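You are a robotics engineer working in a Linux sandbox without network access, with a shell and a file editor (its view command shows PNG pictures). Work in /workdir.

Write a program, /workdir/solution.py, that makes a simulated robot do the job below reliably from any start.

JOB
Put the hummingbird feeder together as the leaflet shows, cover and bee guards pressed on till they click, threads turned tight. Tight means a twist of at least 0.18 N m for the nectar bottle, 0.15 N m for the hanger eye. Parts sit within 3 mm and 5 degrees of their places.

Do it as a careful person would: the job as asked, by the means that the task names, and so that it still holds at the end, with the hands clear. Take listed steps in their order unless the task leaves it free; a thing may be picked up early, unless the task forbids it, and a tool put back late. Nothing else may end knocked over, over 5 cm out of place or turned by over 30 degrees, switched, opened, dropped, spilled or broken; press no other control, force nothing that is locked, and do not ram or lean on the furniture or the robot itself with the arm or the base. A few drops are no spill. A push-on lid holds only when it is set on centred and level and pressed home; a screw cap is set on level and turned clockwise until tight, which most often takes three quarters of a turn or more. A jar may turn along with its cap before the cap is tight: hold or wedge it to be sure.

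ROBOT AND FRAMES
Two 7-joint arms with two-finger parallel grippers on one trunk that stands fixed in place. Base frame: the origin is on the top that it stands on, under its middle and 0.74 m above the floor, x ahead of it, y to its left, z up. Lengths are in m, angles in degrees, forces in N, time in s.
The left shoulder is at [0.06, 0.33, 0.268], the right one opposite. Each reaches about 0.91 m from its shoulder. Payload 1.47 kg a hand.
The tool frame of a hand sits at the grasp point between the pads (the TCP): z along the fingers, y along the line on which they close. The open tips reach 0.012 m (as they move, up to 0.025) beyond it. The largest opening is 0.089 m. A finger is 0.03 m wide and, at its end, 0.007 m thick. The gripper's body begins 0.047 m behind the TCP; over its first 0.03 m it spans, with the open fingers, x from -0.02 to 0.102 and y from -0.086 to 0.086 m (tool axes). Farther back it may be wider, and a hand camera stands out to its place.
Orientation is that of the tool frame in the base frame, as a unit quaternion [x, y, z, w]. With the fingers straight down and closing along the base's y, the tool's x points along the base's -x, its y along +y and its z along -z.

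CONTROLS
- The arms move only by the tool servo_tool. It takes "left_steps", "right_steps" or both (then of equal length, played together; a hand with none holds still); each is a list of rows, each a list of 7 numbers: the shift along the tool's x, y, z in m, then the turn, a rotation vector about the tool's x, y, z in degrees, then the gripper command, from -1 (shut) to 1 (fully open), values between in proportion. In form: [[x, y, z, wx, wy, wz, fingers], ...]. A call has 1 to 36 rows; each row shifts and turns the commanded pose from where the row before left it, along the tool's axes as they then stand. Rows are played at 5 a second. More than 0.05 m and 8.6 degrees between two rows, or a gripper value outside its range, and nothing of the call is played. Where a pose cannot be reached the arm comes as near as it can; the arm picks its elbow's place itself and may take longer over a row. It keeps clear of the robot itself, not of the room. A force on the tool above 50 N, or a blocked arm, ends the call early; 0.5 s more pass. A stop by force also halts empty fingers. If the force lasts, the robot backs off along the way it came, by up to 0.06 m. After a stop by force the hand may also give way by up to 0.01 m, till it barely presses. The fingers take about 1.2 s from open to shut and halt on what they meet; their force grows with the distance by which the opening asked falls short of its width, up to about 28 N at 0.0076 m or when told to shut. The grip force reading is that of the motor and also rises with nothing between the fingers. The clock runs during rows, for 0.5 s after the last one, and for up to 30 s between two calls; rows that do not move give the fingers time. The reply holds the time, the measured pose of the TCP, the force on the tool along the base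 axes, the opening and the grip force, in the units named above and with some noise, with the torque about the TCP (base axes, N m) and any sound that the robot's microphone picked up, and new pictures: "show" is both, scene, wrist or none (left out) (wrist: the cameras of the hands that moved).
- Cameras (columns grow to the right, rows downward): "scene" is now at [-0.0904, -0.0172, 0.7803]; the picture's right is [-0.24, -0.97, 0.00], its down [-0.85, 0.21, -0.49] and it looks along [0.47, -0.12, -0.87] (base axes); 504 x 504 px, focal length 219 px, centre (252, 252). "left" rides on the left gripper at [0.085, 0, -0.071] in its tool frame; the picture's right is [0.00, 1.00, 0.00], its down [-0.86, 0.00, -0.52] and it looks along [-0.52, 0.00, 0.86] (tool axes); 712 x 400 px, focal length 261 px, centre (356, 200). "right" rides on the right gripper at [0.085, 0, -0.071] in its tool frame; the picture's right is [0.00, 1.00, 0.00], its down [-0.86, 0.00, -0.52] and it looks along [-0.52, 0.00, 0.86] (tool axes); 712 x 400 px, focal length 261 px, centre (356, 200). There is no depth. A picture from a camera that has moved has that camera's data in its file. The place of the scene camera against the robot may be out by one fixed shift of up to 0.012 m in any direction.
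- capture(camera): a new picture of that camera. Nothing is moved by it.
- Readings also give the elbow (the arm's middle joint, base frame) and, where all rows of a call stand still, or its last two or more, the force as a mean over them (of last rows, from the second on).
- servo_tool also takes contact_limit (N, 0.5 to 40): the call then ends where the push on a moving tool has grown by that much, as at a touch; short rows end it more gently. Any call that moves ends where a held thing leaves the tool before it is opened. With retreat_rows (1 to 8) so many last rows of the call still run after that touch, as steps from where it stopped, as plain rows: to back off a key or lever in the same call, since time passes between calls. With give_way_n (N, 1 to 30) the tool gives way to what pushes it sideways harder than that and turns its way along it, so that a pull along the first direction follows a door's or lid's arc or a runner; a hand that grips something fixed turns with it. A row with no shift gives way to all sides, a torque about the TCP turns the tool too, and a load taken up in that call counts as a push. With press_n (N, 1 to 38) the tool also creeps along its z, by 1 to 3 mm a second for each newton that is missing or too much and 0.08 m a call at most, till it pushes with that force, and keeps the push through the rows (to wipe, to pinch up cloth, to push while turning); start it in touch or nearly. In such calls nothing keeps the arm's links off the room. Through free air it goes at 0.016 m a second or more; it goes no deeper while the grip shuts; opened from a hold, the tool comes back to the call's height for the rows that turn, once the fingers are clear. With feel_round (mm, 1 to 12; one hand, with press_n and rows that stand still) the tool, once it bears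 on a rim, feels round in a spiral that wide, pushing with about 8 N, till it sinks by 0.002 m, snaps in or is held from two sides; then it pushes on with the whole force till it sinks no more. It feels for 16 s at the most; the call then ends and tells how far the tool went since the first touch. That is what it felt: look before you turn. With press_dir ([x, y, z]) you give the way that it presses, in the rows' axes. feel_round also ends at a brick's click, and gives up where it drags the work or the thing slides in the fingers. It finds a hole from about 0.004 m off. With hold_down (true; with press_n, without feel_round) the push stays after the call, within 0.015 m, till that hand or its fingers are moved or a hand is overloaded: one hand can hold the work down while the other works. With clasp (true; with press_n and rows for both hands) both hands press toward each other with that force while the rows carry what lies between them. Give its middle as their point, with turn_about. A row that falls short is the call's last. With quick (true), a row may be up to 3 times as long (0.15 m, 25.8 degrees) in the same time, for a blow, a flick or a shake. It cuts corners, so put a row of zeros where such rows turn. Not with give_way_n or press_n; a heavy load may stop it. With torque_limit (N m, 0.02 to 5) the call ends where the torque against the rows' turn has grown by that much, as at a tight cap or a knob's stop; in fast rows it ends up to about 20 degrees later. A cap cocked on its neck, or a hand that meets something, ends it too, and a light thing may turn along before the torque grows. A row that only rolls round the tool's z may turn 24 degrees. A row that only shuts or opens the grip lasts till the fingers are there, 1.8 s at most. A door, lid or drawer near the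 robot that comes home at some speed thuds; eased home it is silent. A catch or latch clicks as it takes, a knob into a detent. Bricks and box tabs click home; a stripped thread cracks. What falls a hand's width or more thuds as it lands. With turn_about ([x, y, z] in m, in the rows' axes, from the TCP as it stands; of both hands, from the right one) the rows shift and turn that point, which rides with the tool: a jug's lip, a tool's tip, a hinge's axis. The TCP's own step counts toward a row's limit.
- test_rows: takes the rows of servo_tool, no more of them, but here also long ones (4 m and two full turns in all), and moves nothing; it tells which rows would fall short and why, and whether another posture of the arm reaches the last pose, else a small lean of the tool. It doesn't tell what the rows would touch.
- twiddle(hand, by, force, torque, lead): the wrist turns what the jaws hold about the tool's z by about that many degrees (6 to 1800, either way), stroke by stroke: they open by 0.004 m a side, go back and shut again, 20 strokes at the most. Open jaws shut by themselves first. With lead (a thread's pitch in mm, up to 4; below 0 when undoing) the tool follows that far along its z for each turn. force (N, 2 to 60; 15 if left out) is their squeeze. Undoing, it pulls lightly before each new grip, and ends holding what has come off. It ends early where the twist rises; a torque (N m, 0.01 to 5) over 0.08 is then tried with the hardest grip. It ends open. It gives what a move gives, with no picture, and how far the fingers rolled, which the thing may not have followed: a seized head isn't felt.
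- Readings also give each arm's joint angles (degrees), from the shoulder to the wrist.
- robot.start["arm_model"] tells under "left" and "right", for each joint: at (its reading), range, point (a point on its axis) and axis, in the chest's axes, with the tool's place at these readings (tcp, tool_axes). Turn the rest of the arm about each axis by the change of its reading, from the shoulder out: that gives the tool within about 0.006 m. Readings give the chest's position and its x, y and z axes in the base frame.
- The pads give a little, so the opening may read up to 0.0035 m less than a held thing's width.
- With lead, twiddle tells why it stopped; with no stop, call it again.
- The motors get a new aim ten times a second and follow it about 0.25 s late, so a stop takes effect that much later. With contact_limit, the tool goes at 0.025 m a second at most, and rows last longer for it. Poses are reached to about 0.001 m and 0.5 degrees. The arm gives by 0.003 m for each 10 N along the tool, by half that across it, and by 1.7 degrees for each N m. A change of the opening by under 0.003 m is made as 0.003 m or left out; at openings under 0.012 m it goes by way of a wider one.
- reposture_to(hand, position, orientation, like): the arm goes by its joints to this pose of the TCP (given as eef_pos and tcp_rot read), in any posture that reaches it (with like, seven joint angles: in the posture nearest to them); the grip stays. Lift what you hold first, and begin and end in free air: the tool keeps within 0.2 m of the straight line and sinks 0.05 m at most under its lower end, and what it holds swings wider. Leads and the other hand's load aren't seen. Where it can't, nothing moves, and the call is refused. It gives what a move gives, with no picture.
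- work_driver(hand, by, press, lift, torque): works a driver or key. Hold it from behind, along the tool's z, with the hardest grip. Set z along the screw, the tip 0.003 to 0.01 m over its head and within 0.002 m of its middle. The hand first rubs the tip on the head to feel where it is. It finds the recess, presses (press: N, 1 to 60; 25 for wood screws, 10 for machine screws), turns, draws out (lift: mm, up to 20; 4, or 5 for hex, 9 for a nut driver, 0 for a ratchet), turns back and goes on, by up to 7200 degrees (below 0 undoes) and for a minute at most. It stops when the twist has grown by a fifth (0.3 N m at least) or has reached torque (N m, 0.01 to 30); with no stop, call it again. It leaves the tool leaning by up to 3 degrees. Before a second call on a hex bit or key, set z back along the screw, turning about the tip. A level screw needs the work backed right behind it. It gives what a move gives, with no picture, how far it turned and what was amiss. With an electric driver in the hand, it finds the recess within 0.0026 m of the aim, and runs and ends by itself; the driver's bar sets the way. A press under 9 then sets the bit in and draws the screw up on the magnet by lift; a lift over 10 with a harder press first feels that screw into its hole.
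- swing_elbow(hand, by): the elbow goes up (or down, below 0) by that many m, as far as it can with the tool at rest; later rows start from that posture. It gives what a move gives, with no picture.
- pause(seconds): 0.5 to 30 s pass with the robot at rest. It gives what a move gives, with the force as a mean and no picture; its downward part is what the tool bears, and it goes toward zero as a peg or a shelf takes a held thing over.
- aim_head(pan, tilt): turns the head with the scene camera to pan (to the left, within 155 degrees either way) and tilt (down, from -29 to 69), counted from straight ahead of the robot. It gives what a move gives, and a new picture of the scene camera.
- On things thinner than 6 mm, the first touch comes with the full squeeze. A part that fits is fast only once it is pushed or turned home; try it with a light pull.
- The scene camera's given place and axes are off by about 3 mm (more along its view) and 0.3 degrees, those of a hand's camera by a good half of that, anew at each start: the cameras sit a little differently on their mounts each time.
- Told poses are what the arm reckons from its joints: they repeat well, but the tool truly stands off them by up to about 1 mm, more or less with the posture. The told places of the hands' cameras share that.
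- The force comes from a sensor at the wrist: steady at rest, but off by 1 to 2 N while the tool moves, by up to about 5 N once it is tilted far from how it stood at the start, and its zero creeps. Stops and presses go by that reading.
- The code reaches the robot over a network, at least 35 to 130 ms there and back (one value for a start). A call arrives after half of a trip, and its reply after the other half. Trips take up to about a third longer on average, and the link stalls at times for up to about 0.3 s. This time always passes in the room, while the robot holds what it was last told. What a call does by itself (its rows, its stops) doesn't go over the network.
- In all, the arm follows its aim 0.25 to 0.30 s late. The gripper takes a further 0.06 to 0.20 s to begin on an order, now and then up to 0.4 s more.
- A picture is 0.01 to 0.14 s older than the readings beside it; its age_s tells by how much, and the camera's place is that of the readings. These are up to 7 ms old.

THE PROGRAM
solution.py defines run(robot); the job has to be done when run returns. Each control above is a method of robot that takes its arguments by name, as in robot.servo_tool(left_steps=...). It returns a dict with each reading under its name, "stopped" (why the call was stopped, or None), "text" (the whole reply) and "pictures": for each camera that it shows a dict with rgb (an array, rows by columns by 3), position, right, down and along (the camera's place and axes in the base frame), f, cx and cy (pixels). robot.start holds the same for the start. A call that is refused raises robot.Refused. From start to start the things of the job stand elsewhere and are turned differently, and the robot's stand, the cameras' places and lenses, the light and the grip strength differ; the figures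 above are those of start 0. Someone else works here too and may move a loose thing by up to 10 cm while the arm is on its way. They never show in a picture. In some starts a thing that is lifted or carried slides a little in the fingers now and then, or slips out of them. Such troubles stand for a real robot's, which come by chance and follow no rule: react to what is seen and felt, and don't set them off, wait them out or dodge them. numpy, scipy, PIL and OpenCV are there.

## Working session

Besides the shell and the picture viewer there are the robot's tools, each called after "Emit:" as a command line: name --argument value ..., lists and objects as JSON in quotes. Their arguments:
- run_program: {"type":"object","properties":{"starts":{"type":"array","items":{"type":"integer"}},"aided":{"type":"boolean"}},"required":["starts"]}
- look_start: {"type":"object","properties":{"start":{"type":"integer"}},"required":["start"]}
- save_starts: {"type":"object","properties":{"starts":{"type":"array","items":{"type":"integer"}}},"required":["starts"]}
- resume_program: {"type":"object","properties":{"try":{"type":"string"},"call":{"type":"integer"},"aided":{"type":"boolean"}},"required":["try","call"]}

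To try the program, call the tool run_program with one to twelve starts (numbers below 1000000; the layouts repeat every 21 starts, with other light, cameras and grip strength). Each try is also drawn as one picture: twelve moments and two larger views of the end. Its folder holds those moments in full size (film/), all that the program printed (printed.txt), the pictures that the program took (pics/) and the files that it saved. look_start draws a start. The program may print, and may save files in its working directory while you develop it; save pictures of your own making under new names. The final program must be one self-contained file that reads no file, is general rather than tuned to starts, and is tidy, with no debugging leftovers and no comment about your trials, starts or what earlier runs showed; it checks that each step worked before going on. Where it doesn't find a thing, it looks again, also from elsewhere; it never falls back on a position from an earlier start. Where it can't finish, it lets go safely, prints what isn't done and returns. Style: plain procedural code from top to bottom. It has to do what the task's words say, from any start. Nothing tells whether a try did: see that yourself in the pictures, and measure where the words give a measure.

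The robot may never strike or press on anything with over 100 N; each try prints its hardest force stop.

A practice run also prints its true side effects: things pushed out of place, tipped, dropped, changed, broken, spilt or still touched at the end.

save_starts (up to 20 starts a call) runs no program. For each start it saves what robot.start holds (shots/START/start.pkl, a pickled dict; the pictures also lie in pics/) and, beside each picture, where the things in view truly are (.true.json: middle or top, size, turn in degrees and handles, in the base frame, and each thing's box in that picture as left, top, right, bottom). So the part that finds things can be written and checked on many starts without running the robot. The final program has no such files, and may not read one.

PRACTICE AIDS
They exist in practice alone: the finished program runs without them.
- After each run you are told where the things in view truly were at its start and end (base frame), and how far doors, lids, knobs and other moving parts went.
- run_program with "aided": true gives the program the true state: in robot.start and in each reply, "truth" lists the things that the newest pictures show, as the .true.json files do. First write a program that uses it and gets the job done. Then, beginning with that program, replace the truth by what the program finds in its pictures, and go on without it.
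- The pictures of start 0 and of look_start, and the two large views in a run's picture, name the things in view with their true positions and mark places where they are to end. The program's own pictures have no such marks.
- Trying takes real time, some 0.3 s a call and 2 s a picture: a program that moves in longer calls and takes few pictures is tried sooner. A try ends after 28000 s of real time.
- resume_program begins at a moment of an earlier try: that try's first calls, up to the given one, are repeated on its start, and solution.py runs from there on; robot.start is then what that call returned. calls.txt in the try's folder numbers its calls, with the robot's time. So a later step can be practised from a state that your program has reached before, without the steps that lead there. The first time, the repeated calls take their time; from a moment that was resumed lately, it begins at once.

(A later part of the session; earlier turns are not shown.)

```bash
cd /workdir; cat src/45_measure.py
```

```text
# ---------------------------------------------------------------- measuring in close pictures

FINGER_EDGES = [((11, 45, 11.47), (-11, 45, 11.47), 12), ((-15.56, 45, 8), (-15.65, 45, -21), 14),
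                ((15.77, 47.5, 10.87), (15.77, 51, 10.87), 5), ((15.77, 51.59, -3), (15.77, 51.54, 9), 8)]
PORT_TOP = 33 * MM

# An edge of a held part that the hand's camera sees well: its upper side (-1) or both its sides (0).
SLIDE_MARKS = {'cover': (SOLIDS['cover'][0], 0), 'guard': (SOLIDS['guard'][0], 0), 'bottle': (solid((26, 119)), -1),
               'moat': (solid((27, 2.3), (27, 14)), 0), 'eye': (solid((11, 2.5)), -1)}


def nudged(T, change, pivot=None):
    """A pose shifted and turned in its own axes, about its origin or about a point given in its frame."""
    R = Rotation.from_rotvec(change[3:6]).as_matrix()
    return T @ pose(change[:3] + (0 if pivot is None else pivot - R @ pivot), R)


def falling_edges(image, pixels, normals, reach):
    """For each pixel, where the image falls most steeply along its normal, and by how much it falls there."""
    along = np.arange(-reach - 1.5, reach + 1.6, 0.25)
    spots = pixels[:, None] + along[:, None] * normals[:, None]
    sideways = (normals[:, ::-1] * [1, -1])[:, None]
    profile = sum(sample(image, spots + k * sideways) for k in (-0.8, 0, 0.8)) / 3
    slope = -ndimage.gaussian_filter1d(profile, 2.5, axis=1, order=1, mode='nearest')
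    row, at = np.arange(len(pixels)), slope[:, 6:-6].argmax(axis=1) + 6
    before, peak, after = slope[row, at - 1], slope[row, at], slope[row, at + 1]
    offset = along[at] + np.clip(0.125 * (before - after) / np.minimum(before - 2 * peak + after, -1e-9), -0.25, 0.25)
    fall = (profile[row, at - 6] - profile[row, at + 6]) * (peak >= np.maximum(before, after))
    return pixels + offset[:, None] * normals, fall


def calibrate(hand, view):
    """Finds how the hand's camera sits on its mount from the edges of the wide open fingers."""
    points, tangents = [], []
    for side in (1, -1):
        for a, b, n in FINGER_EDGES:
            a, b = (np.array([a, b]) * [1, side, 1] * MM)[::side]
            points.append(np.linspace(a, b, n))
            tangents.append(np.tile(b - a, (n, 1)))
    points, tangents = np.vstack(points), np.vstack(tangents)

    def pixels(x, where=points):
        return project(SimpleNamespace(pose=nudged(CAMERA_MOUNT, x), f=view.f, centre=view.centre), where)

    x, spread = np.zeros(7), np.array([0.0017] * 3 + [0.002] * 3 + [0.3])
    for reach in (10, 5, 3):
        run = pixels(x, points + 0.01 * tangents) - pixels(x)
        normals = run[:, ::-1] * [1, -1] / np.linalg.norm(run, axis=1)[:, None]
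        found, fall = falling_edges(view.rgb.mean(axis=2), pixels(x), normals, reach)
        clear = fall > 0.1
        fit = least_squares(lambda y: np.r_[(((found - pixels(y)) * normals).sum(axis=1) + y[6]) * clear,
                                            0.15 * y / spread],
                            x, loss='cauchy', f_scale=0.3 if reach < 6 else 1.5, x_scale=spread)
        x = fit.x
    S.mountings[hand].append(np.r_[(clear & (np.abs(fit.fun[:-7]) < 0.4)).mean(), x])
    best = np.array(sorted(S.mountings[hand], key=lambda found: -found[0])[:7])
    S.mount[hand] = nudged(CAMERA_MOUNT, np.median(best[best[:, 0] > best[0, 0] - 0.1, 1:], axis=0))


def outline_points(view, solids, T):
    """Points on the outline of some solids, in their frame, and the outward normals in the picture."""
    points, normals = [], []
    for k, corners in enumerate(solids):
        pixels = project(view, carried(T, corners))
        hull = cv2.convexHull(pixels.astype(np.float32), returnPoints=False)[:, 0]
        a, b = hull, np.roll(hull, -1)
        run = pixels[b] - pixels[a]
        length = np.linalg.norm(run, axis=1)
        total = np.r_[0, np.cumsum(length)]
        marks = np.arange(0, total[-1], max(1.5, total[-1] / 160))
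        side = np.searchsorted(total, marks, 'right') - 1
        share = ((marks - total[side]) / length[side])[:, None]
        here = corners[a[side]] * (1 - share) + corners[b[side]] * share
        covered = grown(silhouette(view, solids[:k] + solids[k + 1:], T), 1)
        free = sample(covered, project(view, carried(T, here))[None], 1)[0] == 0
        points.append(here[free])
        normals.append(((run / length[:, None])[side, ::-1] * [1, -1])[free])
    return np.vstack(points), np.vstack(normals)


def fit_outline(view, solids, image, T, spread, pivot=None):
    """Fits a pose to the edges of a part's colour; gives it with the share of the outline that was found.

    The spread tells how far the pose may be out along and about each of its own axes."""
    spread, change, share = np.maximum(spread, 1e-7), np.zeros(6), 0
    pixel = np.linalg.norm(carried(T, solids[0].mean(axis=0)) - view.pose[:3, 3]) / view.f
    first = np.clip(max(spread[:3].max(), 0.04 * spread[3:].max()) / pixel, 3, 14)
    for reach in (first, max(first / 2, 3), 2.5, 1.75):
        points, normals = outline_points(view, solids, nudged(T, change, pivot))
        if len(points) < 12:
            return T, 0
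        found, fall = falling_edges(image if reach < 3 else np.minimum(image, 0.3),
                                    project(view, carried(nudged(T, change, pivot), points)), normals, reach)
        beyond = sample(image, (found + 2.5 * normals)[None])[0]
        clear = (fall > 0.05) & (beyond < 0.04 + 0.6 * fall)

        def misfit(x):
            gaps = ((found - project(view, carried(nudged(T, x, pivot), points))) * normals).sum(axis=1)
            return np.r_[(gaps - x[6]) * clear, 0.5 * x[:6] / spread, 3 * x[6]]

        fit = least_squares(misfit, np.r_[change, 0], loss='cauchy', f_scale=reach / 4, x_scale=np.r_[spread, 1])
        change, share = fit.x[:6], (clear & (np.abs(fit.fun[:-7]) < 1)).mean()
    return nudged(T, change, pivot), share


def find_dot(view, image, T, radius, reach):
    """The dark dot on a bright ground nearest the origin of T in its xy plane: its offset there, and its contrast."""
    step = radius / 8
    grid = level_grid(np.zeros(3), reach + 2.2 * radius, step)
    patch = sample(image, project(view, carried(T, grid)))
    smooth = cv2.GaussianBlur(patch, (0, 0), 2.5)
    ground = np.min([np.roll(smooth, shift, (0, 1)) for shift in np.round(circle(13.5, 0, 12)[:, :2]).astype(int)], 0)
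    depth = np.where(flat_distance(grid, 0) <= reach, ground - smooth, -9)
    at = np.unravel_index(depth.argmax(), depth.shape)
    if depth[at] <= 0:
        return np.zeros(3), 0
    offset, dark = grid[at], np.clip((ground[at] - patch) / depth[at] - 0.25, 0, 0.4)
    for _ in range(3):
        weights = dark * (flat_distance(grid, offset) < 1.5 * radius) + 1e-9
        offset = (grid * weights[..., None]).sum(axis=(0, 1)) / weights.sum()
    return offset, depth[at] / max(ground[at], 0.1)


def round_profile(view, image, T, radii, z):
    """An image along circles about a part's axis, by degrees, with the five fifths of the turn laid on each other."""
    pixels = project(view, carried(T, np.array([circle(radius, z, 360) for radius in radii])))
    values = sample(image, pixels).mean(axis=0)
    values -= ndimage.median_filter(values, 73, mode='wrap')
    return np.sort(values.reshape(5, 72), axis=0)[1:4].mean(axis=0)


def turned_to_peak(T, profile, width):
    peak = ndimage.gaussian_filter1d(profile, width, mode='wrap').argmax()
    return T @ upright([0, 0, 0], wrapped(peak * DEG, FIFTH))


def redness(view):
    return 1 - view.rgb[..., 1] / np.maximum(view.rgb[..., 0], 0.05)


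def shows(view, kind, T):
    """The share of a part's outline, at this pose, that the picture fills with the part's colour."""
    area = silhouette(view, SOLIDS[kind], T)
    if kind == 'ring':
        area &= ~silhouette(view, RING_HOLE, T)
    least = {'red': 0.1, 'green': 0.04, 'yellow': 0.12, 'white': 0.6}[COLOUR[kind]]
    return (strength(view, COLOUR[kind])[area] > least).sum() / max(area.sum(), 1)


def fit_resting(view, image, kind, T, reach):
    """Fits the outline of a part that rests on the table."""
    spread = [reach, reach, 0, 0, 0, 0] if stance(T) else [reach, 0, reach, 0, 0.2, 0]
    solids = SOLIDS[kind][:1] if kind == 'eye' and stance(T) else SOLIDS[kind]
    return fit_outline(view, solids, image, T, spread, HEIGHT[kind] / 2 * UP)


def measure_guard(view, image, T, reach):
    """A guard is on its head if it shows its bore, upright if it shows its dot, and else lies along its flutes."""
    def red(P, points):
        return sample(view.rgb[..., 0], project(view, carried(P, points)))

    def merit(P, share):
        facing = circle(1, 0, 36) @ P[:3, :3].T @ rays(view, project(view, P[:3, 3])) < -0.4
        wall = red(P, np.array([circle(0.0078, z, 36)[facing] for z in np.linspace(0.0015, 0.0095, 7)]))
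        return share - 10 * np.median(wall.std(axis=0)) / (wall.mean() + 0.01)

    place, top = upright(middle_of('guard', T) * [1, 1, 0]), pose(HEIGHT['guard'] * UP)
    T, share = fit_resting(view, image, 'guard', place @ top @ np.diag([1., -1, -1, 1]), reach)
    if np.percentile(red(T, circle(0.003)[None]), 70) < 0.78 * np.percentile(red(T, circle(0.0063)[None]), 25):
        return T, share
    T, share = fit_resting(view, image, 'guard', place, reach)
    offset, contrast = find_dot(view, image, T @ top, 1.3 * MM, 2.5 * MM)
    if contrast > 0.1 or share < 0.25:
        return T @ pose(offset), share
    fits = [fit_resting(view, image, 'guard', lying('guard', T[:3, 3], k * 20 * DEG), reach / 2) for k in range(18)]
    P, share = max(fits, key=lambda fit: merit(*fit))
    return P, share * (merit(P, share) > 0.6)


def measure(view, kind, T, reach):
    """The exact pose of a part that is within reach of the pose T in a close picture, and how well it fits.

    The x axis of a ring runs along a spoke, of a cover through a port, of a flower along a petal, and of an
    eye across its loop."""
    image = strength(view, COLOUR[kind])
    if kind == 'flower':
        offset, contrast = find_dot(view, image, T @ pose(8 * MM * UP), 5.1 * MM, reach)
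        T = T @ pose(offset)
        return turned_to_peak(T, round_profile(view, image, T, (0.013, 0.014), 8 * MM), 7), contrast
    if kind == 'guard':
        return measure_guard(view, image, T, reach)
    T, share = fit_resting(view, image, kind, T, reach)
    if kind == 'ring':
        T = turned_to_peak(T, round_profile(view, image, T, (0.072, 0.075, 0.078), 5 * MM), 1.5)
    if kind == 'cover':
        T = turned_to_peak(T, -round_profile(view, redness(view), T, (0.045, 0.046, 0.047), PORT_TOP), 1)
    if kind == 'eye' and stance(T):
        loop = np.array([[np.cos(a), 0, np.sin(a)] for a in np.linspace(0, np.pi, 19)]) * 0.0123 + 0.0395 * UP
        turns = [T @ upright([0, 0, 0], turn * DEG) for turn in range(-90, 90, 5)]
        brass = np.minimum(image, 0.3)
        T = max(turns, key=lambda P: sample(brass, project(view, carried(P, loop[None]))).sum())
    return T, share


def measure_hanging(view, load):
    """How a ring or basin that is held by its rim hangs in the tool's frame, and how well that fits the picture."""
    solids, pads = [carried(load.pose, s) for s in SOLIDS[load.kind]], (tip_reach(load.width) - 0.005) * UP
    image, spread = strength(view, COLOUR[load.kind]), [0.002, 0.001, 0.002, 0.1, 0.08, 0.02]
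    fits = [fit_outline(view, solids, image, nudged(view.tool, np.r_[0, 0, 0, sag * DEG, 0, 0], pads), spread, pads)
            for sag in (0, -6, 6, -12, 12, -18, 18)]
    T, share = max(fits, key=lambda fit: fit[1])
    return np.linalg.inv(view.tool) @ T @ load.pose, share


def has_slid(view, load):
    """Whether the picture is clear that a part which is held from above has slid along the fingers."""
    mark, facing = SLIDE_MARKS[load.kind]
    points, normals = outline_points(view, [mark], view.tool @ load.pose)
    used = (normals[:, 1] * facing if facing else np.abs(normals[:, 1])) > 0.5
    slides = np.arange(-12, 12.1, 0.5) * MM
    pixels = project(view, carried(view.tool, carried(load.pose, points[used]) + slides[:, None, None] * UP))
    image = strength(view, COLOUR[load.kind])
    fall = sample(image, pixels - 1.2 * normals[used]) - sample(image, pixels + 1.2 * normals[used])
    merit = np.sqrt(np.maximum(fall, 0)).mean(axis=1)
    S.log('slide', load.kind, slides[merit.argmax()] / MM, merit.max(), merit[np.abs(slides) < 2.6 * MM].max())  # dev
    return merit[np.abs(slides) < 2.6 * MM].max() < 0.8 * merit.max()


def port_pose(feeder, port, z):
    return feeder @ upright(PORT_CIRCLE * heading(port * FIFTH) + z * UP, port * FIFTH)


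def port_dots(view, T):
    """Where the picture shows the dark dots on the ports or on their guards, by port, if the feeder is about at T."""
    dots = {}
    for port in range(5):
        round_it = project(view, carried(port_pose(T, port, 0.0575), circle(0.004)[None]))
        guarded = np.median(sample(strength(view, 'yellow'), round_it)) > 0.2
        top = port_pose(T, port, 0.0598 if guarded else 0.0555)
        offset, contrast = find_dot(view, view.rgb[..., 0], top, (1.3 if guarded else 1.8) * MM, 3.5 * MM)
        if contrast > 0.15 and sample(view.clear, round_it, 0).mean() > 0.7:
            dots[port] = carried(top, offset)
    return dots


def read_ports(view, T, focus):
    """The feeder's pose from the dots on its ports and guards, or None if they are unclear."""
    flowers = sum(kind == 'flower' for kind, _ in S.mounted)
    profile = -round_profile(view, redness(view), T, (0.045, 0.046, 0.047), 0.0555 if flowers < 2 else 0.05)
    turns = [T @ upright([0, 0, 0], turn * DEG) for turn in range(-36, 36, 6)]
    for start in [T, turned_to_peak(T, profile, 1 if flowers < 2 else 5)] + turns:
        dots = port_dots(view, start)
        weights = np.array([[2 if port == focus else 1] for port in dots])

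        def moved(x):
            return start @ upright([x[0], x[1], 0], x[2])

        def misfit(x):
            gaps = [(port_pose(moved(x), port, 0)[:2, 3] - dot[:2]) / MM for port, dot in dots.items()]
            return np.r_[(np.array(gaps) * weights).ravel(), x[:2] / MM / 8]

        if len(dots) > 1:
            fit = least_squares(misfit, np.zeros(3), loss='soft_l1', f_scale=0.5, x_scale=[MM, MM, DEG])
            gaps = np.linalg.norm(fit.fun[:-2].reshape(-1, 2) / weights, axis=1)
            S.log('dots fit', fit.x / [MM, MM, DEG], gaps)  # dev
            if (gaps < 0.8).sum() >= min(3, len(dots)) and np.linalg.norm(fit.x[:2]) < 2.5 * MM:
                return moved(fit.x)
    return None


def measure_feeder(view, T, kind, port):
    """The feeder's exact pose, taken from the features that matter for mounting this kind of part, or None."""
    mounted = [name for name, _ in S.mounted]
    if 'bottle' in mounted:
        stud = solid((4, 177 if 'moat' in mounted else 173), (4, 188.5), (3.5, 189))
        image = view.rgb @ np.float32([1, 0, -1] if 'moat' in mounted else [0, 1, -1])
        T, share = fit_outline(view, [stud], image, T, [0.006, 0.006, 0, 0, 0, 0])
        S.log('stud share', share)  # dev
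        return T if share > 0.4 else None
    solids = ([solid((65, 22.5), (65, 35.5), (63, 37.5))] if 'cover' in mounted else
              [solid((60.5, 20), (60, 32.5), (58.5, 34))] if 'ring' in mounted else SOLIDS['basin'])
    T, share = fit_outline(view, solids, strength(view, 'red'), T, [0.006, 0.006, 0, 0, 0, 0])
    S.log('feeder outline', T[:2, 3] / MM, share)  # dev
    if share < 0.25:
        return None
    if kind == 'cover' and 'cover' not in mounted:
        return turned_to_peak(T, round_profile(view, strength(view, 'green'), T, (0.072, 0.075, 0.078), 0.013), 1.5)
    return read_ports(view, T, port) if 'cover' in mounted and kind != 'bottle' else T
```

```bash
cd /workdir; cat tmp/t_cov.py; cat src/70_work.py
```

```text
exec(open('/workdir/dev/snap.py').read())
import sys
F='/workdir/tmp/cov.pkl'
if not os.path.exists(F):
  D=[]
  for d in sorted(glob.glob('/workdir/runs/02[237]*')):
    r,s=snaps(d)
    for x,y in zip(s,s[1:]):
        st=x['state']
        if len(st['mounted'])==1 and st['held'] is None and y['state']['held'] is not None and y['state']['held'].kind=='cover' and x['cam']!='scene':
            T={t['name']:t for t in x['truth']}
            if 'feeder cover' not in T: continue
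            v=restore(d,x['n']); notice(v); t=T['feeder cover']
            P,sh=fit_resting(v,strength(v,'red'),'cover',upright(np.array(t['centre'])*[1,1,0],0),0.006)
            D.append((d[-3:],v,P,(t['yaw']+90)*DEG))
    _C.clear()
  pickle.dump(D,open(F,'wb'))
D=pickle.load(open(F,'rb'))
def dots(view,T,z,ch):
    ports=circle(PORT_CIRCLE,z,360)
    best=[]
    for dr in (-0.7,0,0.7):
        p=ports*[1+dr/46,1+dr/46,1]
        val=sample(view.rgb[...,0],project(view,carried(T,p+np.vstack([circle(0.0007,0,3),circle(0.0032,0,8)])[:,None])))
        best.append(1-val[:3].mean(axis=0)/(np.sort(val[3:],axis=0)[ch]+0.01))
    return np.maximum(np.max(best,axis=0),0).reshape(5,72).sum(axis=0)
for ch in (0,1,3):
  out=[]
  for n,v,P,tr in D:
    pr=dots(v,P,PORT_TOP,ch); M=turned_to_peak(P,pr,1); k=pr.argmax()
    out.append((round(wrapped(yaw_of(M[:3,0])-tr,FIFTH)/DEG),round(np.roll(pr,-k)[6:-5].max()/pr.max(),1)))
  print(ch,[a for a,b in out],sorted(b for a,b in out)[-8:])
# ---------------------------------------------------------------- picking up and setting down

def replace(thing, T):
    """Puts a measured pose in the list of things."""
    exact = SimpleNamespace(kind=thing.kind, pose=T, trust=EXACT, misses=thing.misses)
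    forget(thing)
    enter(exact)
    return exact


def examine(view, thing):
    """A thing as a close picture shows it, at its place or near there."""
    kind, middle = thing.kind, middle_of(thing.kind, thing.pose)
    near = sorted((flat_distance(middle_of(kind, new.pose), middle), k) for k, new in enumerate(view.sightings)
                  if new.kind == kind)
    starts = [thing.pose] + [view.sightings[k].pose for apart, k in near[:1] if apart < 0.13]
    fits = [measure(view, kind, T, 0.006) for T in starts]
    S.log('examine', kind, [(T[:2, 3] / MM, fit, shows(view, kind, T)) for T, fit in fits])  # dev
    T, fit = max(fits, key=lambda found: found[1] * (shows(view, kind, found[0]) > 0.3))
    if fit > 0.25 and shows(view, kind, T) > 0.3:
        return replace(thing, T)
    thing.misses += 1
    if thing.misses > 1 or not near or near[0][0] > 0.03:
        forget(thing)
    raise Setback(f'the {kind} is not where it was')


def look_closer(thing):
    """Measures a thing that has only been seen from afar; gives whether that was done."""
    if thing.trust < EXACT:
        target, plans = middle_of(thing.kind, thing.pose), []
        for hand, yaw, lean, distance in product(HANDS, np.arange(0, 360, 30), (0, 30, 60), (0.22, 0.34)):
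            stop = look_pose(tool_axes(yaw * DEG, lean * DEG), target, distance, 0.15)
            plans.append(plan_visit(hand, [stop], hand_shape(WIDE_OPEN)))
            if plans[-1]:
                plans[-1].cost += lean / 30 + 5 * distance
        for plan in sorted(filter(None, plans), key=preference)[:1]:
            set_fingers(plan.hand, WIDE_OPEN)
            travel(plan.hand, plan.postures)
            return examine(look(plan.hand), thing) is not None
        forget(thing)
        return True
    return False


def pick_up(thing, plan):
    hand, kind, grip = plan.hand, thing.kind, plan.stops[2]
    set_fingers(hand, WIDE_OPEN)
    travel(hand, plan.postures)
    for looks_left in (3, 2, 1, 0):
        before, thing = thing, examine(look(hand), thing)
        if stance(thing.pose) != stance(before.pose):
            raise Setback(f'the {kind} lies otherwise than it seemed')
        expected = shifted(grip, middle_of(kind, thing.pose) - middle_of(kind, before.pose))
        grips = sorted((option.tool for option in grip_options(kind, thing.pose, [plan.lean])),
                       key=lambda T: np.abs((T - expected) * [1, 1, 1, 5]).sum())
        here = next(filter(None, (plan_pick(hand, thing, T, joints(hand)) for T in grips[:3])), None)
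        if here is None:
            raise Setback(f'the {kind} needs another grip')
        if not make_room(hand, here.postures):
            raise Blocked(f'no room for the {hand} arm')
        _, looking, over, grip, lifted = here.stops
        if is_at(hand, looking, 0.012, 20 * DEG) or not looks_left:
            break
        go(hand, looking)
    load = load_for(hand, thing, grip)
    thing.misses += 1
    go(hand, over, width=load.opened, rest=1)
    blocked = move(hand, grip, step=0.004, contact_limit=5)
    if blocked and tool(hand)[2, 3] > grip[2, 3] + 0.002:
        thing.trust = 0
        raise Setback(f'the fingers came down on something at the {kind}')
    set_fingers(hand, 0)
    S.check('gripped', thing)  # dev
    if abs(opening(hand) - load.width) > min(0.0035, 0.5 * load.width):
        missed, thing.trust = opening(hand), 0
        set_fingers(hand, load.opened)
        raise Setback(f'the grip on the {kind} is {missed / MM:.0f} mm wide')
    S.held = load_for(hand, thing, tool(hand))
    S.held.width = opening(hand)
    forget(thing)
    go(hand, shifted(S.aim[hand], 0.012 * UP), step=0.006)
    go(hand, lifted, step=0.025)
    if kind in ('ring', 'basin'):
        examine_load(look(hand))


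def examine_load(view):
    """Notes how the held part sits in the fingers; one that has slid has to be gripped anew."""
    load = S.held
    S.check('load', load)  # dev
    if load.kind in ('ring', 'basin'):
        found, fit = measure_hanging(view, load)
        load.pose = found if fit > 0.3 else load.pose
    elif load.kind in SLIDE_MARKS and has_slid(view, load):
        raise Setback(f'the {load.kind} slid in the fingers')


def release():
    load, S.held = S.held, None
    set_fingers(load.hand, load.opened)


def lower_and_release(end):
    """Lowers the held part until the table takes it, at about this pose of the tool, and lifts the hand away."""
    hand = S.held.hand
    if not move(hand, shifted(end, 0.004 * UP), step=0.002, contact_limit=3):
        move(hand, shifted(end, -0.012 * UP), step=0.001, contact_limit=3)
    release()
    move(hand, shifted(S.aim[hand], 0.12 * UP), step=0.025)


def set_down(takers, erect):
    """Sets the held part on a free place of the table."""
    load, hand = S.held, S.held.hand
    for _ in range(3):
        plan = plan_setting_down(load, takers, [], erect)
        if plan is None:
            break
        travel(hand, plan.postures)
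        look(hand)
        if room_round(middle_of(load.kind, plan.place)[None], [])[0] > footprint(load.kind, erect):
            go(hand, shifted(plan.stops[1], 0.025 * UP), step=0.01, contact_limit=8)
            lower_and_release(plan.stops[1])
            enter(SimpleNamespace(kind=load.kind, pose=plan.place, trust=2000, misses=0))
            S.feeder_yaw = yaw_of(plan.place[:3, 0]) if load.kind == 'basin' else S.feeder_yaw
            return
    raise Setback(f'no place to set the {load.kind} down')


def topple(flower):
    """Brushes a flower off its edge with the shut fingers; gives whether there was a way to."""
    middle, plans = middle_of('flower', flower.pose), []
    for hand, yaw in product(HANDS, S.random.uniform(0, 2 * np.pi, 8)):
        axes = tool_axes(yaw)
        start, end = (pose(middle + (0.007 + tip_reach(0)) * UP + way * axes[:, 1], axes) for way in (-0.04, 0.025))
        stops = [shifted(start, 0.07 * UP), start, end, shifted(end, 0.07 * UP), look_pose(axes, middle, 0.2)]
        plans.append(plan_visit(hand, stops, hand_shape(0), [flower]))
    for plan in sorted(filter(None, plans), key=preference)[:1]:
        forget(flower)
        travel(plan.hand, plan.postures)
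        set_fingers(plan.hand, 0)
        for stop in plan.stops[1:]:
            go(plan.hand, stop, step=0.005, contact_limit=6)
        set_fingers(plan.hand, WIDE_OPEN)
        look(plan.hand)
    return any(plans)


def shift(thing, takers, limit=np.inf):
    """Stands a thing up or brings it to where one of the takers can grip it from above; gives whether it could."""
    if thing.kind == 'flower' and not stance(thing.pose):
        return topple(thing)
    plan = plan_moving(thing, takers, limit)
    if plan:
        pick_up(thing, plan)
        S.shifts += 1
        set_down(takers, plan.erect)
    return plan is not None


def clear_round(thing):
    """Takes away one of the loose parts that crowd a thing."""
    def apart(other):
        return flat_distance(middle_of(other.kind, other.pose), middle_of(thing.kind, thing.pose)) - RADIUS[other.kind]

    movable = [other for other in S.things if other is not thing and not (other.kind == 'basin' and S.mounted)]
    for other in sorted(movable, key=lambda other: apart(other) - HEIGHT[other.kind] * (stance(other.pose) > 0))[:3]:
        if apart(other) < 0.2 and shift(other, HANDS):
            return
    raise Setback(f'the {thing.kind} is out of reach')


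def fetch(kind, ports):
    """Gets a part into a hand that can mount it, gripped from above; one in a tight place is first brought out."""
    def mountable(plan):
        return any(any(mounting_plans(plan.load, feeder, port, [thing])) for port in ports)

    for _ in range(7):
        feeder, thing = find('basin'), find(kind)
        takers = serving_costs(kind, feeder, ports, [thing])
        if not takers:
            clear_round(feeder)
            continue
        plans = sorted(pick_plans(thing, takers, [0]), key=preference) if stance(thing.pose) > 0 else []
        direct = next(filter(mountable, plans[:10]), None)
        effort = burden(direct) - takers[direct.hand] if direct else np.inf
        if effort > 2 and shift(thing, takers, effort - 0.6):
            continue
        if direct:
            pick_up(thing, direct)
            return
        thing.misses += 1
        if find(kind) is thing and not look_closer(thing):
            clear_round(thing)
    raise Setback(f'the {kind} cannot be gripped from above')


# ---------------------------------------------------------------- mounting

FEEL_OFFSETS = np.vstack([np.zeros(3), circle(1, 0, 6)[[0, 3, 1, 4, 2, 5]], circle(1.9, 0, 10)])
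FEEL_STEP = {'ring': 2.5, 'cover': 2, 'flower': 1.1, 'guard': 1.1, 'bottle': 1.3, 'moat': 1.1, 'eye': 1.5}
LAST_WAY = {'ring': 0.001, 'cover': 0.006, 'flower': 0, 'guard': 0.003, 'bottle': 0.009, 'moat': 0, 'eye': 0.004}
CLICK_FORCE = {'cover': (28, 29, 37), 'guard': (20, 28)}


def turned_to_match(view, T):
    """Of the five ways in which the feeder may be turned, the one in which the picture shows the parts on its ports."""
    turns = [T @ upright([0, 0, 0], k * FIFTH) for k in range(5)]
    scores = [sum(shows(view, kind, turned @ place) for kind, place in S.mounted if kind in ('flower', 'guard'))
              for turned in turns]
    return turns[np.argmax(np.array(scores) + [0.45, 0, 0, 0, 0])]


def examine_feeder(view, kind, port=None):
    """The feeder as a close picture shows it, or None."""
    feeder = find('basin')
    for T in [feeder.pose] + [new.pose for new in view.sightings if new.kind == 'basin']:
        T = measure_feeder(view, upright(T[:3, 3], S.feeder_yaw), kind, port)
        if T is not None:
            T = turned_to_match(view, T) if kind in ('flower', 'guard') else T
            S.feeder_yaw = yaw_of(T[:3, 0])
            for other in known('basin'):
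                forget(other)
            S.check('feeder', T)  # dev
            return replace(feeder, T)
    feeder.misses, feeder.trust = feeder.misses + 1, 0
    return None


def free_ports(kind):
    if kind not in ('flower', 'guard'):
        return [0]
    taken = [round(yaw_of(T[:3, 3]) / FIFTH) % 5 for name, T in S.mounted if name == kind]
    return [port for port in range(5) if port not in taken]


def bring_to_feeder():
    """Carries the held part to the feeder and measures its place there; gives the feeder and the part's seat."""
    load, hand = S.held, S.held.hand
    for _ in range(4):
        before = find('basin')
        before.pose = upright(before.pose[:3, 3], S.feeder_yaw)
        plans = [plan for port in free_ports(load.kind) for plan in mounting_plans(load, before, port)]
        if not plans:
            raise Setback(f'the {load.kind} cannot be mounted with this grip')
        plan = min(plans, key=preference)
        travel(hand, plan.postures)
        view = look(hand)
        examine_load(view)
        feeder = examine_feeder(view, load.kind, plan.port)
        if feeder is None:
            look('scene', yaw_of(before.pose[:3, 3]) / DEG * 0.8)
            continue
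        if not S.mounted and S.setbacks < 3 and not workable(feeder):
            raise Setback('the basin stands in an awkward place')
        change = feeder.pose @ np.linalg.inv(before.pose)
        if flat_distance(feeder.pose[:3, 3], before.pose[:3, 3]) < 0.012 and abs(yaw_of(change[:3, 0])) < 8 * DEG:
            return feeder, change @ plan.seat
    raise Setback('the feeder cannot be made out')


def underside(hand):
    """The height of the held part's underside."""
    return (tool(hand) @ S.held.pose)[2, 3]


def insert(hand, kind, seat):
    """Lowers the held part over or into its mate, feeling round for the way in where it is stopped."""
    end, entry = seat @ np.linalg.inv(S.held.pose), ENTRY[kind] - SEAT[kind]
    over = shifted(end, (entry + 0.025) * UP)
    go(hand, raised(S.aim[hand], over[2, 3]))
    go(hand, raised(over, S.aim[hand][2, 3] - 0.03), step=0.025)
    for offset in FEEL_OFFSETS * FEEL_STEP[kind] * MM:
        T = shifted(end, end[:3, :3] @ offset * [1, 1, 0])
        move(hand, shifted(T, (entry + 0.0025) * UP), step=0.004, rest=1, contact_limit=4)
        S.check('hover', seat)  # dev
        if move(hand, shifted(T, (entry - 0.006) * UP), step=0.0006, contact_limit=2.5):
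            S.log('touch at', underside(hand) / MM)  # dev
            press(hand, 5, 5)
            S.log('pressed to', underside(hand) / MM)  # dev
        if underside(hand) < ENTRY[kind] - 0.0045:
            return
        press(hand, 1, 2)
        move(hand, shifted(S.aim[hand], 0.004 * UP), step=0.004)
    raise Setback(f'the {kind} does not go on')


def lower_home(hand, kind):
    """Lets a part that has gone in slide down as far as it goes lightly; gives whether that is where it should."""
    left = underside(hand) - SEAT[kind]
    if not move(hand, shifted(S.aim[hand], -(left + 0.002) * UP), step=0.001, contact_limit=3) or left > 0.002:
        press(hand, 4, 4)
    if underside(hand) > SEAT[kind] + LAST_WAY[kind] + 0.003:
        press(hand, 12, 5)
    S.log('home at', underside(hand) / MM)  # dev
    return -0.006 < underside(hand) - SEAT[kind] < LAST_WAY[kind] + 0.003


def click_home(hand, kind, clicks):
    for force in CLICK_FORCE[kind]:
        if S.clicks == clicks:
            press(hand, force, 7)
            S.log('click?', force, S.clicks - clicks, underside(hand) / MM, S.reading[hand + '_wrist_force'])  # dev
    return S.clicks > clicks


def wrench(hand):
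    return np.r_[S.reading[hand + '_wrist_force'], S.reading[hand + '_ft_torque']]


def roll(hand, angle, **options):
    return move(hand, S.aim[hand] @ upright([0, 0, 0], angle * DEG), **options)


def bear_down(hand, force, idle, turn=0):
    """Presses down, turning by some degrees, and yields to the side: a push askew would lever the cover off."""
    aside = 0.25 * MM * (wrench(hand) - idle)[:3] * [1, 1, 0]
    move(hand, shifted(S.aim[hand], aside) @ upright([0, 0, 0], turn * DEG), rest=3, press_n=force)
    S.log('bear', force, wrench(hand) - idle, underside(hand) / MM)  # dev
    return (wrench(hand) - idle)[5]


def tighten(hand, kind, idle):
    """Turns on by small steps under a firm push; gives whether the twist has come well above the one asked for."""
    reached = 0
    for force in (4, 8, 12, 15):
        bear_down(hand, force, idle)
    for force in (17,) * 7 + (20, 22, 24, 24, 24):
        reached = max(reached, bear_down(hand, force, idle, 3))
        if reached > 1.5 * TIGHT[kind]:
            break
    return reached > 1.15 * TIGHT[kind]


def screw_tight(hand, kind, idle):
    """Turns the held part down its thread in half turns, pressing so that the feeder does not turn along."""
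    load, start, travel_left = S.held, tool(hand), underside(hand) - SEAT[kind]
    for stroke in range(14):
        stopped = any(roll(hand, 90, turn=12 * DEG, press_n=7, torque_limit=0.08) for _ in range(2))
        S.log('stroke', stopped, underside(hand) / MM, wrench(hand) - idle)  # dev
        cocked = stopped and stroke == 0
        if stopped and not cocked and tighten(hand, kind, idle):
            return True
        press(hand, 1, 2)
        place = np.r_[tool(hand)[:2, 3], start[2, 3] - min((stroke + 1) * PITCH[kind] / 2, travel_left)]
        if not cocked:
            release()
        turned = wrapped(yaw_of(start[:3, :3].T @ S.aim[hand][:3, 0]) / DEG - 90, 360) + 90
        for _ in range(2):
            roll(hand, -turned / 2, turn=22 * DEG)
        if cocked:
            raise Setback(f'the {kind} is cocked on its thread')
        S.aim[hand] = tool(hand)
        move(hand, pose(place, start[:3, :3]))
        set_fingers(hand, 0)
        S.held = load
        check_hold(hand)
    return False


def put_on():
    """Mounts the held part, lets go of it and checks in a picture that it is in its place."""
    hand, kind = S.held.hand, S.held.kind
    feeder, seat = bring_to_feeder()
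    clicks, idle = S.clicks, wrench(hand)
    insert(hand, kind, seat)
    home = lower_home(hand, kind) or S.clicks > clicks
    if home and kind in CLICK_FORCE:
        home = click_home(hand, kind, clicks)
    if home and kind in TIGHT and not screw_tight(hand, kind, idle):
        S.faults.append(f'tightening the {kind}')
    press(hand, 1, 4)
    if not home:
        if kind in TIGHT:
            roll(hand, -40)
        move(hand, shifted(S.aim[hand], 0.05 * UP), step=0.005)
        raise Setback(f'the {kind} did not go home')
    release()
    move(hand, shifted(S.aim[hand], 0.06 * UP), step=0.02)
    S.mounted.append((kind, np.linalg.inv(feeder.pose) @ seat))
    S.check('mounted', kind)  # dev
    if kind == 'ring':
        S.feeder_yaw = yaw_of(seat[:3, 0])
    shown = shows(look(hand), kind, seat)
    S.log('shows', kind, shown)  # dev
    if shown < (0.2 if kind == 'ring' else 0.5):
        S.mounted.pop()
        raise Setback(f'the {kind} is not in its place')


# ---------------------------------------------------------------- the job

ORDER = ['ring', 'cover'] + ['flower'] * 5 + ['guard'] * 5 + ['bottle', 'moat', 'eye']


def recover():
    """After a setback: lifts the hands clear, puts down what is held and looks at what is under the hand."""
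    for hand in HANDS:
        rise_clear(hand)
        ease_off(hand)
    if S.held is not None:
        set_down([S.held.hand], S.held.pose[2, 2] < -0.2)
    else:
        set_fingers(S.last_hand, WIDE_OPEN)
        look(S.last_hand)


def persist(step, tries):
    """Does a step, beginning it again after each setback; gives whether it was done."""
    S.setbacks, S.shifts, S.dead_ends = 0, 0, []
    while S.setbacks < tries:
        try:
            if S.setbacks:
                recover()
            step()
            return True
        except (Setback, S.robot.Refused) as trouble:
            print(f'Setback: {trouble}.')
            S.setbacks += 1
            if isinstance(trouble, Blocked):
                S.dead_ends.append(S.goal)
    return False


def place_basin():
    """Brings the basin to where every step can be done on it, unless it stands there already."""
    basin = find('basin')
    if not workable(basin):
        shift(basin, HANDS)


def mount(kind):
    S.site = find('basin').pose[:3, 3]
    if not S.mounted:
        place_basin()
    fetch(kind, free_ports(kind))
    put_on()


def let_go():
    """Leaves both hands empty and well clear of the work."""
    if S.held is not None:
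        persist(recover, 3)
    if S.held is not None:
        hand = S.held.hand
        lowest = carried(tool(hand) @ S.held.pose, np.vstack(SOLIDS[S.held.kind]))[:, 2].min()
        persist(lambda: lower_and_release(shifted(tool(hand), -lowest * UP)), 1)
    for hand in HANDS:
        rise_clear(hand, 0.05)


def run(robot):
    vars(S).update(
        robot=robot, reading=robot.start, random=np.random.default_rng(0), clicks=0, shifts=0, setbacks=0,
        things=[], mounted=[], faults=[], dead_ends=[], falls={}, held=None, site=np.zeros(3), feeder_yaw=0.0, leaflet=None,
        last_hand='right', goal=('right', np.zeros(7)), fingers=dict.fromkeys(HANDS, 1.0), upright={hand: upright_postures(hand) for hand in HANDS},
        table=np.array([[1, 0, 0.3], [0, 1, 0.25], [-1, 0, 0.15], [0, -1, 0.25]]),
        table_colour=dict.fromkeys(CAMERAS, np.full(3, 120.)),
        mount=dict.fromkeys(HANDS, CAMERA_MOUNT), mountings={hand: [] for hand in HANDS})
    S.aim = {hand: tool(hand) for hand in HANDS}
    survey()
    for kind in ORDER:
        if not persist(lambda: mount(kind), 15):
            break
    let_go()
    left_over = S.faults + ORDER[len(S.mounted):]
    print('Not done: ' + ', '.join(left_over) if left_over else 'The feeder is assembled.')
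```

```bash
cd /workdir; cat src/00_head.py src/60_move.py
```

```text
"""Assembles the hummingbird feeder: ring, cover, flowers, bee guards, bottle, ant moat, hanger eye.

Lengths are in metres and angles in radians unless a name or a comment says otherwise. A pose is a 4 x 4 matrix
in the base frame. A part's own frame sits in the middle of its underside, with z up its axis.
"""
from itertools import product
from types import SimpleNamespace

import cv2
import numpy as np
from scipy import ndimage
from scipy.optimize import least_squares
from scipy.spatial.transform import Rotation

HANDS = ('left', 'right')
CAMERAS = HANDS + ('scene',)
OTHER = {'left': 'right', 'right': 'left'}
MM = 0.001
DEG = np.pi / 180
UP = np.array([0., 0, 1])
FIFTH = 72 * DEG

S = SimpleNamespace()


class Setback(Exception):
    """An attempt went wrong and has to be begun again."""


class Blocked(Setback):
    """An arm did not get to where it was to go."""


# ---------------------------------------------------------------- poses

def turn_about_axis(axis, angle):
    """Rotation matrices about a coordinate axis (0, 1, 2) for an angle or an array of angles."""
    angle = np.asarray(angle, float)
    i, j = (axis + 1) % 3, (axis + 2) % 3
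    R = np.zeros(angle.shape + (3, 3))
    R[..., axis, axis] = 1
    R[..., i, i] = R[..., j, j] = np.cos(angle)
    R[..., j, i] = np.sin(angle)
    R[..., i, j] = -R[..., j, i]
    return R


def pose(position, axes=np.eye(3)):
    T = np.eye(4)
    T[:3, :3], T[:3, 3] = axes, position
    return T


def upright(position, yaw=0.0):
    return pose(position, turn_about_axis(2, yaw))


def shifted(T, by):
    return pose(T[:3, 3] + by, T[:3, :3])


def carried(T, points):
    """Points given in the frame T, in the frame that T is given in."""
    return np.asarray(points) @ T[:3, :3].T + T[:3, 3]


def heading(yaw):
    return np.stack([np.cos(yaw), np.sin(yaw), np.zeros_like(yaw)], -1)


def yaw_of(vector):
    return np.arctan2(vector[1], vector[0])


def wrapped(angle, period=2 * np.pi):
    return (angle + period / 2) % period - period / 2


def flat_distance(a, b):
    return np.linalg.norm((np.asarray(a) - b)[..., :2], axis=-1)


def tool_axes(yaw, lean=0.0):
    """Fingers down with the camera side toward yaw; a positive lean raises the camera side."""
    return turn_about_axis(2, yaw) @ turn_about_axis(1, -lean) @ np.diag([1., -1, -1])


def circle(radius, z=0.0, n=24):
    return radius * heading(np.arange(n) * 2 * np.pi / n) + z * UP


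# ---------------------------------------------------------------- moving and looking

def command(name, **arguments):
    S.reading = getattr(S.robot, name)(**arguments)
    S.clicks += 'snap' in S.reading['text'] or 'click' in S.reading['text']
    return S.reading['stopped']


def check_hold(hand):
    """Raises a setback if the part in a hand is gone, or is caught somewhere else in the fingers."""
    load = load_of(hand)
    if load is not None and opening(hand) < load.width - 0.0027:
        load.width, place = 0, tool(hand)[:3, 3]
        set_fingers(hand, 0)
        load.width = opening(hand)
        if load.width < 0.002:
            S.held, S.falls[load.kind] = None, place
        raise Setback(f'the {load.kind} slipped')


def move(hand, goal=None, width=None, step=0.04, turn=8 * DEG, rest=0, **options):
    """Takes the tool straight to a pose and rests for some rows; gives the reason if it was stopped."""
    if width is not None:
        S.fingers[hand] = float(np.clip(2 * width / WIDE_OPEN - 1, -1, 1))
    way = [S.aim[hand]] + ([] if goal is None else poses_between(S.aim[hand], goal, step, turn))
    steps = [np.linalg.inv(A) @ B for A, B in zip(way, way[1:])] + [np.eye(4)] * rest
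    rows = [np.r_[D[:3, 3], Rotation.from_matrix(D[:3, :3]).as_rotvec() / DEG, S.fingers[hand]].round(7).tolist()
            for D in steps]
    stopped = None
    while rows and not stopped:
        stopped, rows = command('servo_tool', **{hand + '_steps': rows[:36]}, **options), rows[36:]
    astray = stopped or 'press_n' in options or np.linalg.norm((tool(hand) - way[-1])[:3, 3]) > 0.004
    S.aim[hand] = tool(hand) if astray else way[-1]
    check_hold(hand)
    return stopped


def go(hand, goal, **options):
    """A move through free air."""
    stopped = move(hand, goal, **options)
    if stopped or np.linalg.norm((tool(hand) - goal)[:3, 3]) > 0.004:
        raise Blocked(f'the {hand} arm did not get through')


def set_fingers(hand, width):
    move(hand, width=width, rest=1)


def press(hand, force, rows):
    return move(hand, rest=rows, press_n=force)


def is_at(hand, T, distance, angle):
    D = np.linalg.inv(tool(hand)) @ T
    return np.linalg.norm(D[:3, 3]) < distance and Rotation.from_matrix(D[:3, :3]).magnitude() < angle


def hop_to(hand, q, halvings=2):
    """Takes an arm to a posture by its joints, in shorter hops or by rows if it must; gives whether it is there."""
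    T = tool_at(hand, q)
    try:
        stopped = command('reposture_to', hand=hand, position=T[:3, 3].tolist(), like=(q / DEG).tolist(),
                          orientation=Rotation.from_matrix(T[:3, :3]).as_quat().tolist())
        S.aim[hand] = tool(hand) if stopped else T
        check_hold(hand)
        if stopped:
            raise Blocked(f'the {hand} arm was stopped on its way')
    except S.robot.Refused:
        S.log('REFUSED', joints(hand) / DEG, q / DEG)  # dev
        if halvings:
            return all(hop_to(hand, goal, halvings - 1) for goal in ((joints(hand) + q) / 2, q))
        go(hand, T, step=0.02, turn=5 * DEG)
    return np.abs(link_frames(hand, joints(hand))[0] - link_frames(hand, q)[0]).max() < 0.04


def follow(hand, path):
    """Gives whether the arm kept to the path up to its end."""
    legs = [(a, b) for a, b in zip(path, path[1:]) if np.abs(b - a).max() > 0.5 * DEG]
    return all(hop_to(hand, q) for a, b in legs for q in hops(hand, a, b))


def reach_posture(hand, q):
    """Takes an arm to a posture by a free way, seeking a new one if it strays; gives whether it got there."""
    for _ in range(3):
        path = find_path(hand, q)
        if path is None or follow(hand, path):
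            return path is not None
        S.log('STRAYED', hand, joints(hand) / DEG)  # dev
    return False


def swept_spheres(hand, postures):
    centres, radii, _ = arm_spheres(hand, postures, hand_shape(WIDE_OPEN, load_of(hand)))
    swept = np.column_stack([centres.reshape(-1, 3), np.tile(radii, len(centres))])
    return swept[np.unique(np.round(swept / 0.025), axis=0, return_index=True)[1]]


def make_room(hand, postures):
    """Takes the other arm clear of these postures and, if it can, of the way to them; gives whether there is room."""
    other, now = OTHER[hand], joints(OTHER[hand])
    needed, wished = swept_spheres(hand, postures), swept_spheres(hand, joint_line(joints(hand), postures[0], 0.1))

    def gaps(q):
        centres, radii, link = arm_spheres(other, q, shape_now(other))
        return np.array([sphere_gaps(centres[:, link > 0], radii[link > 0], swept)[0] for swept in (needed, wished)])

    if gaps(now).min() > 0.035:
        return True
    parks = with_rolls(S.upright[other], [np.clip(now[6], -2.4, 2.4), 0])
    reach = link_frames(other, parks)[0][:, 7] - SHOULDER[other] * [1, 1, 0]
    parks = parks[(reach[:, 2] > 0.25) & (flat_distance(reach, 0) < 0.5)]
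    free = gaps_of(other, parks, shape_now(other), travelling=True, others=standing_spheres(hand, joints(hand)))
    parks = np.vstack([now, parks[free.min(axis=1) > 0.005]])
    room = np.array([gaps(q) for q in parks])
    merit = (np.interp(room, [-0.03, 0.04, 0.12], [0, 1, 1.4]) @ [2, 1] - 0.25 * np.abs(parks - now)[:, 0]
             - 0.05 * np.abs(parks - now).sum(axis=1))
    return any(reach_posture(other, parks[k]) for k in [k for k in np.argsort(-merit) if room[k, 0] > 0.012][:4])


def travel(hand, postures):
    """Brings an arm to the first of some postures, with the other arm clear of them all."""
    S.goal = hand, postures[0]
    if not (make_room(hand, postures) and reach_posture(hand, postures[0])):
        raise Blocked(f'no free way for the {hand} arm')
    S.last_hand = hand


def rise_clear(hand, spare=0.0):
    """Lifts a hand straight up until it is high enough over the table and the things on it to travel."""
    for _ in range(6):
        _, _, floor, things = gaps_of(hand, joints(hand), shape_now(hand), travelling=True)[0, :4]
        if min(floor, things) > spare - 0.005 or tool(hand)[2, 3] > 0.36:
            return
        move(hand, shifted(S.aim[hand], 0.04 * UP), step=0.02)


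def ease_off(hand):
    """Takes an arm that has come close to the robot's body a little way off it."""
    q = joints(hand) + np.vstack([np.zeros(7), S.random.normal(0, 0.07, (400, 7))])
    room = gaps_of(hand, q, shape_now(hand), travelling=True, others=standing_spheres(OTHER[hand], joints(OTHER[hand])))
    if room[0, 4:7].min() < 0:
        hop_to(hand, q[room.min(axis=1).argmax()])


def hand_picture(hand):
    move(hand, rest=1)
    return S.robot.capture(camera=hand)['pictures'][hand]


def scene_picture(pan):
    command('aim_head', pan=float(pan), tilt=60)
    return S.reading['pictures']['scene']


def look(camera, pan=0):
    """Takes a picture with a hand's camera or, at a pan in degrees, with the head's, and notes what it shows."""
    picture = scene_picture(pan) if camera == 'scene' else hand_picture(camera)
    if camera in HANDS and opening(camera) > WIDE_OPEN - 0.4 * MM and len(S.mountings[camera]) < 12:
        calibrate(camera, read_view(camera, picture))
    view = read_view(camera, picture)
    notice(view)
    return view


def go_to_lookout(hand, roll):
    """Takes a hand high up near where it is, with its wrist rolled so; gives whether there was a straight way."""
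    places = link_frames(hand, S.upright[hand])[0][:, 7]
    high = (places[:, 2] > 0.4) & (flat_distance(places, SHOULDER[hand]) < 0.4)
    nearest = np.argsort(np.linalg.norm(places[high] - tool(hand)[:3, 3], axis=1))[:6]
    others = standing_spheres(OTHER[hand], joints(OTHER[hand]))
    for q in with_rolls(S.upright[hand][high][nearest], [roll]):
        ends = np.array([joints(hand), q])
        room = gaps_of(hand, q, shape_now(hand), travelling=True, others=others)
        if room.min() > 0 and way_tester(hand, ends)(*ends)[1]:
            try:
                follow(hand, ends)
            except Setback:
                rise_clear(hand)
            return True
    return False


def survey():
    """Finds the table, the leaflet and the parts in sight, from the head and from both hands held high."""
    taken = [(camera, S.robot.start, picture) for camera, picture in S.robot.start['pictures'].items()]

    def take(camera, pan=0):
        picture = scene_picture(pan) if camera == 'scene' else hand_picture(camera)
        taken.append((camera, S.reading, picture))

    def views(cameras):
        latest, found = S.reading, []
        for camera, reading, picture in taken:
            S.reading = reading
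            found += [read_view(camera, picture)] if camera in cameras else []
        S.reading = latest
        return found

    for pan in (110, -110, 0):
        take('scene', pan)
    S.table = find_table(views(['scene']))
    for hand in HANDS:
        move(hand, raised(S.aim[hand], min(0.41, S.aim[hand][2, 3] + 0.17)), WIDE_OPEN)
        take(hand)
    take('scene')
    S.leaflet = find_leaflet(views(CAMERAS))
    for hand in HANDS:
        for roll in np.copysign(DEG, joints(hand)[6]) * np.array([130, 20, -90]):
            if go_to_lookout(hand, roll):
                take(hand)
    take('scene')
    S.leaflet = None
    S.table = find_table(views(CAMERAS))
    S.leaflet = find_leaflet(views(CAMERAS))
    S.cells = level_grid(np.zeros(3), 1.2, 0.025).reshape(-1, 3)
    S.cells = S.cells[inside_table(S.cells) > 0.01]
    S.seen = np.zeros(len(S.cells), bool)
    for view in views(HANDS):
        calibrate(view.camera, view)
    for view in views(CAMERAS):
        notice(view)


def known(kind):
    return [thing for thing in S.things if thing.kind == kind]


def lookouts():
    """Free postures above the table, each with its hand and with the cells of the table that its camera would show."""
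    found = []
    for hand in HANDS:
        postures = with_rolls(S.upright[hand], np.array([-140, -50, 50, 140]) * DEG)
        postures = postures[link_frames(hand, postures)[0][:, 7, 2] > 0.25]
        for q in postures[clearance(hand, postures, hand_shape(WIDE_OPEN), travelling=True) > 0.01]:
            camera = SimpleNamespace(pose=tool_at(hand, q) @ CAMERA_MOUNT, f=261, centre=np.array([356, 200]))
            found.append((hand, q, in_plain_sight(camera, S.cells)))
    return [lookout for lookout in found if load_of(lookout[0]) is None]


def search(kind):
    """Looks over the table from more and more places until a part of this kind turns up."""
    wanted = np.where(S.seen, 1., 4.) * S.random.uniform(0.2, 1, len(S.seen))
    if kind in S.falls:
        wanted *= 1 + 30 * np.exp(-(flat_distance(S.cells, S.falls[kind]) / 0.15) ** 2)
    for pan in (0, 110, -110):
        wanted[look('scene', pan).cells] *= 0.3
        if known(kind):
            return
    places = lookouts()
    for _ in range(14):
        hand, q, cells = max(places, key=lambda p: p[2] @ wanted / (3 + np.abs(p[1] - joints(p[0])).max()))
        wanted[cells] *= 0.4
        try:
            set_fingers(hand, WIDE_OPEN)
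            travel(hand, q[None])
        except Setback:
            continue
        for camera in (hand, 'scene'):
            wanted[look(camera).cells] *= 0.3
        if known(kind):
            return
    S.setbacks += 2
    raise Setback(f'the {kind} is nowhere to be seen')


def find(kind):
    """The likeliest thing of a kind on the table."""
    if not known(kind):
        search(kind)
    return max(known(kind), key=lambda thing: thing.trust / (1 + 9 * thing.misses))
```

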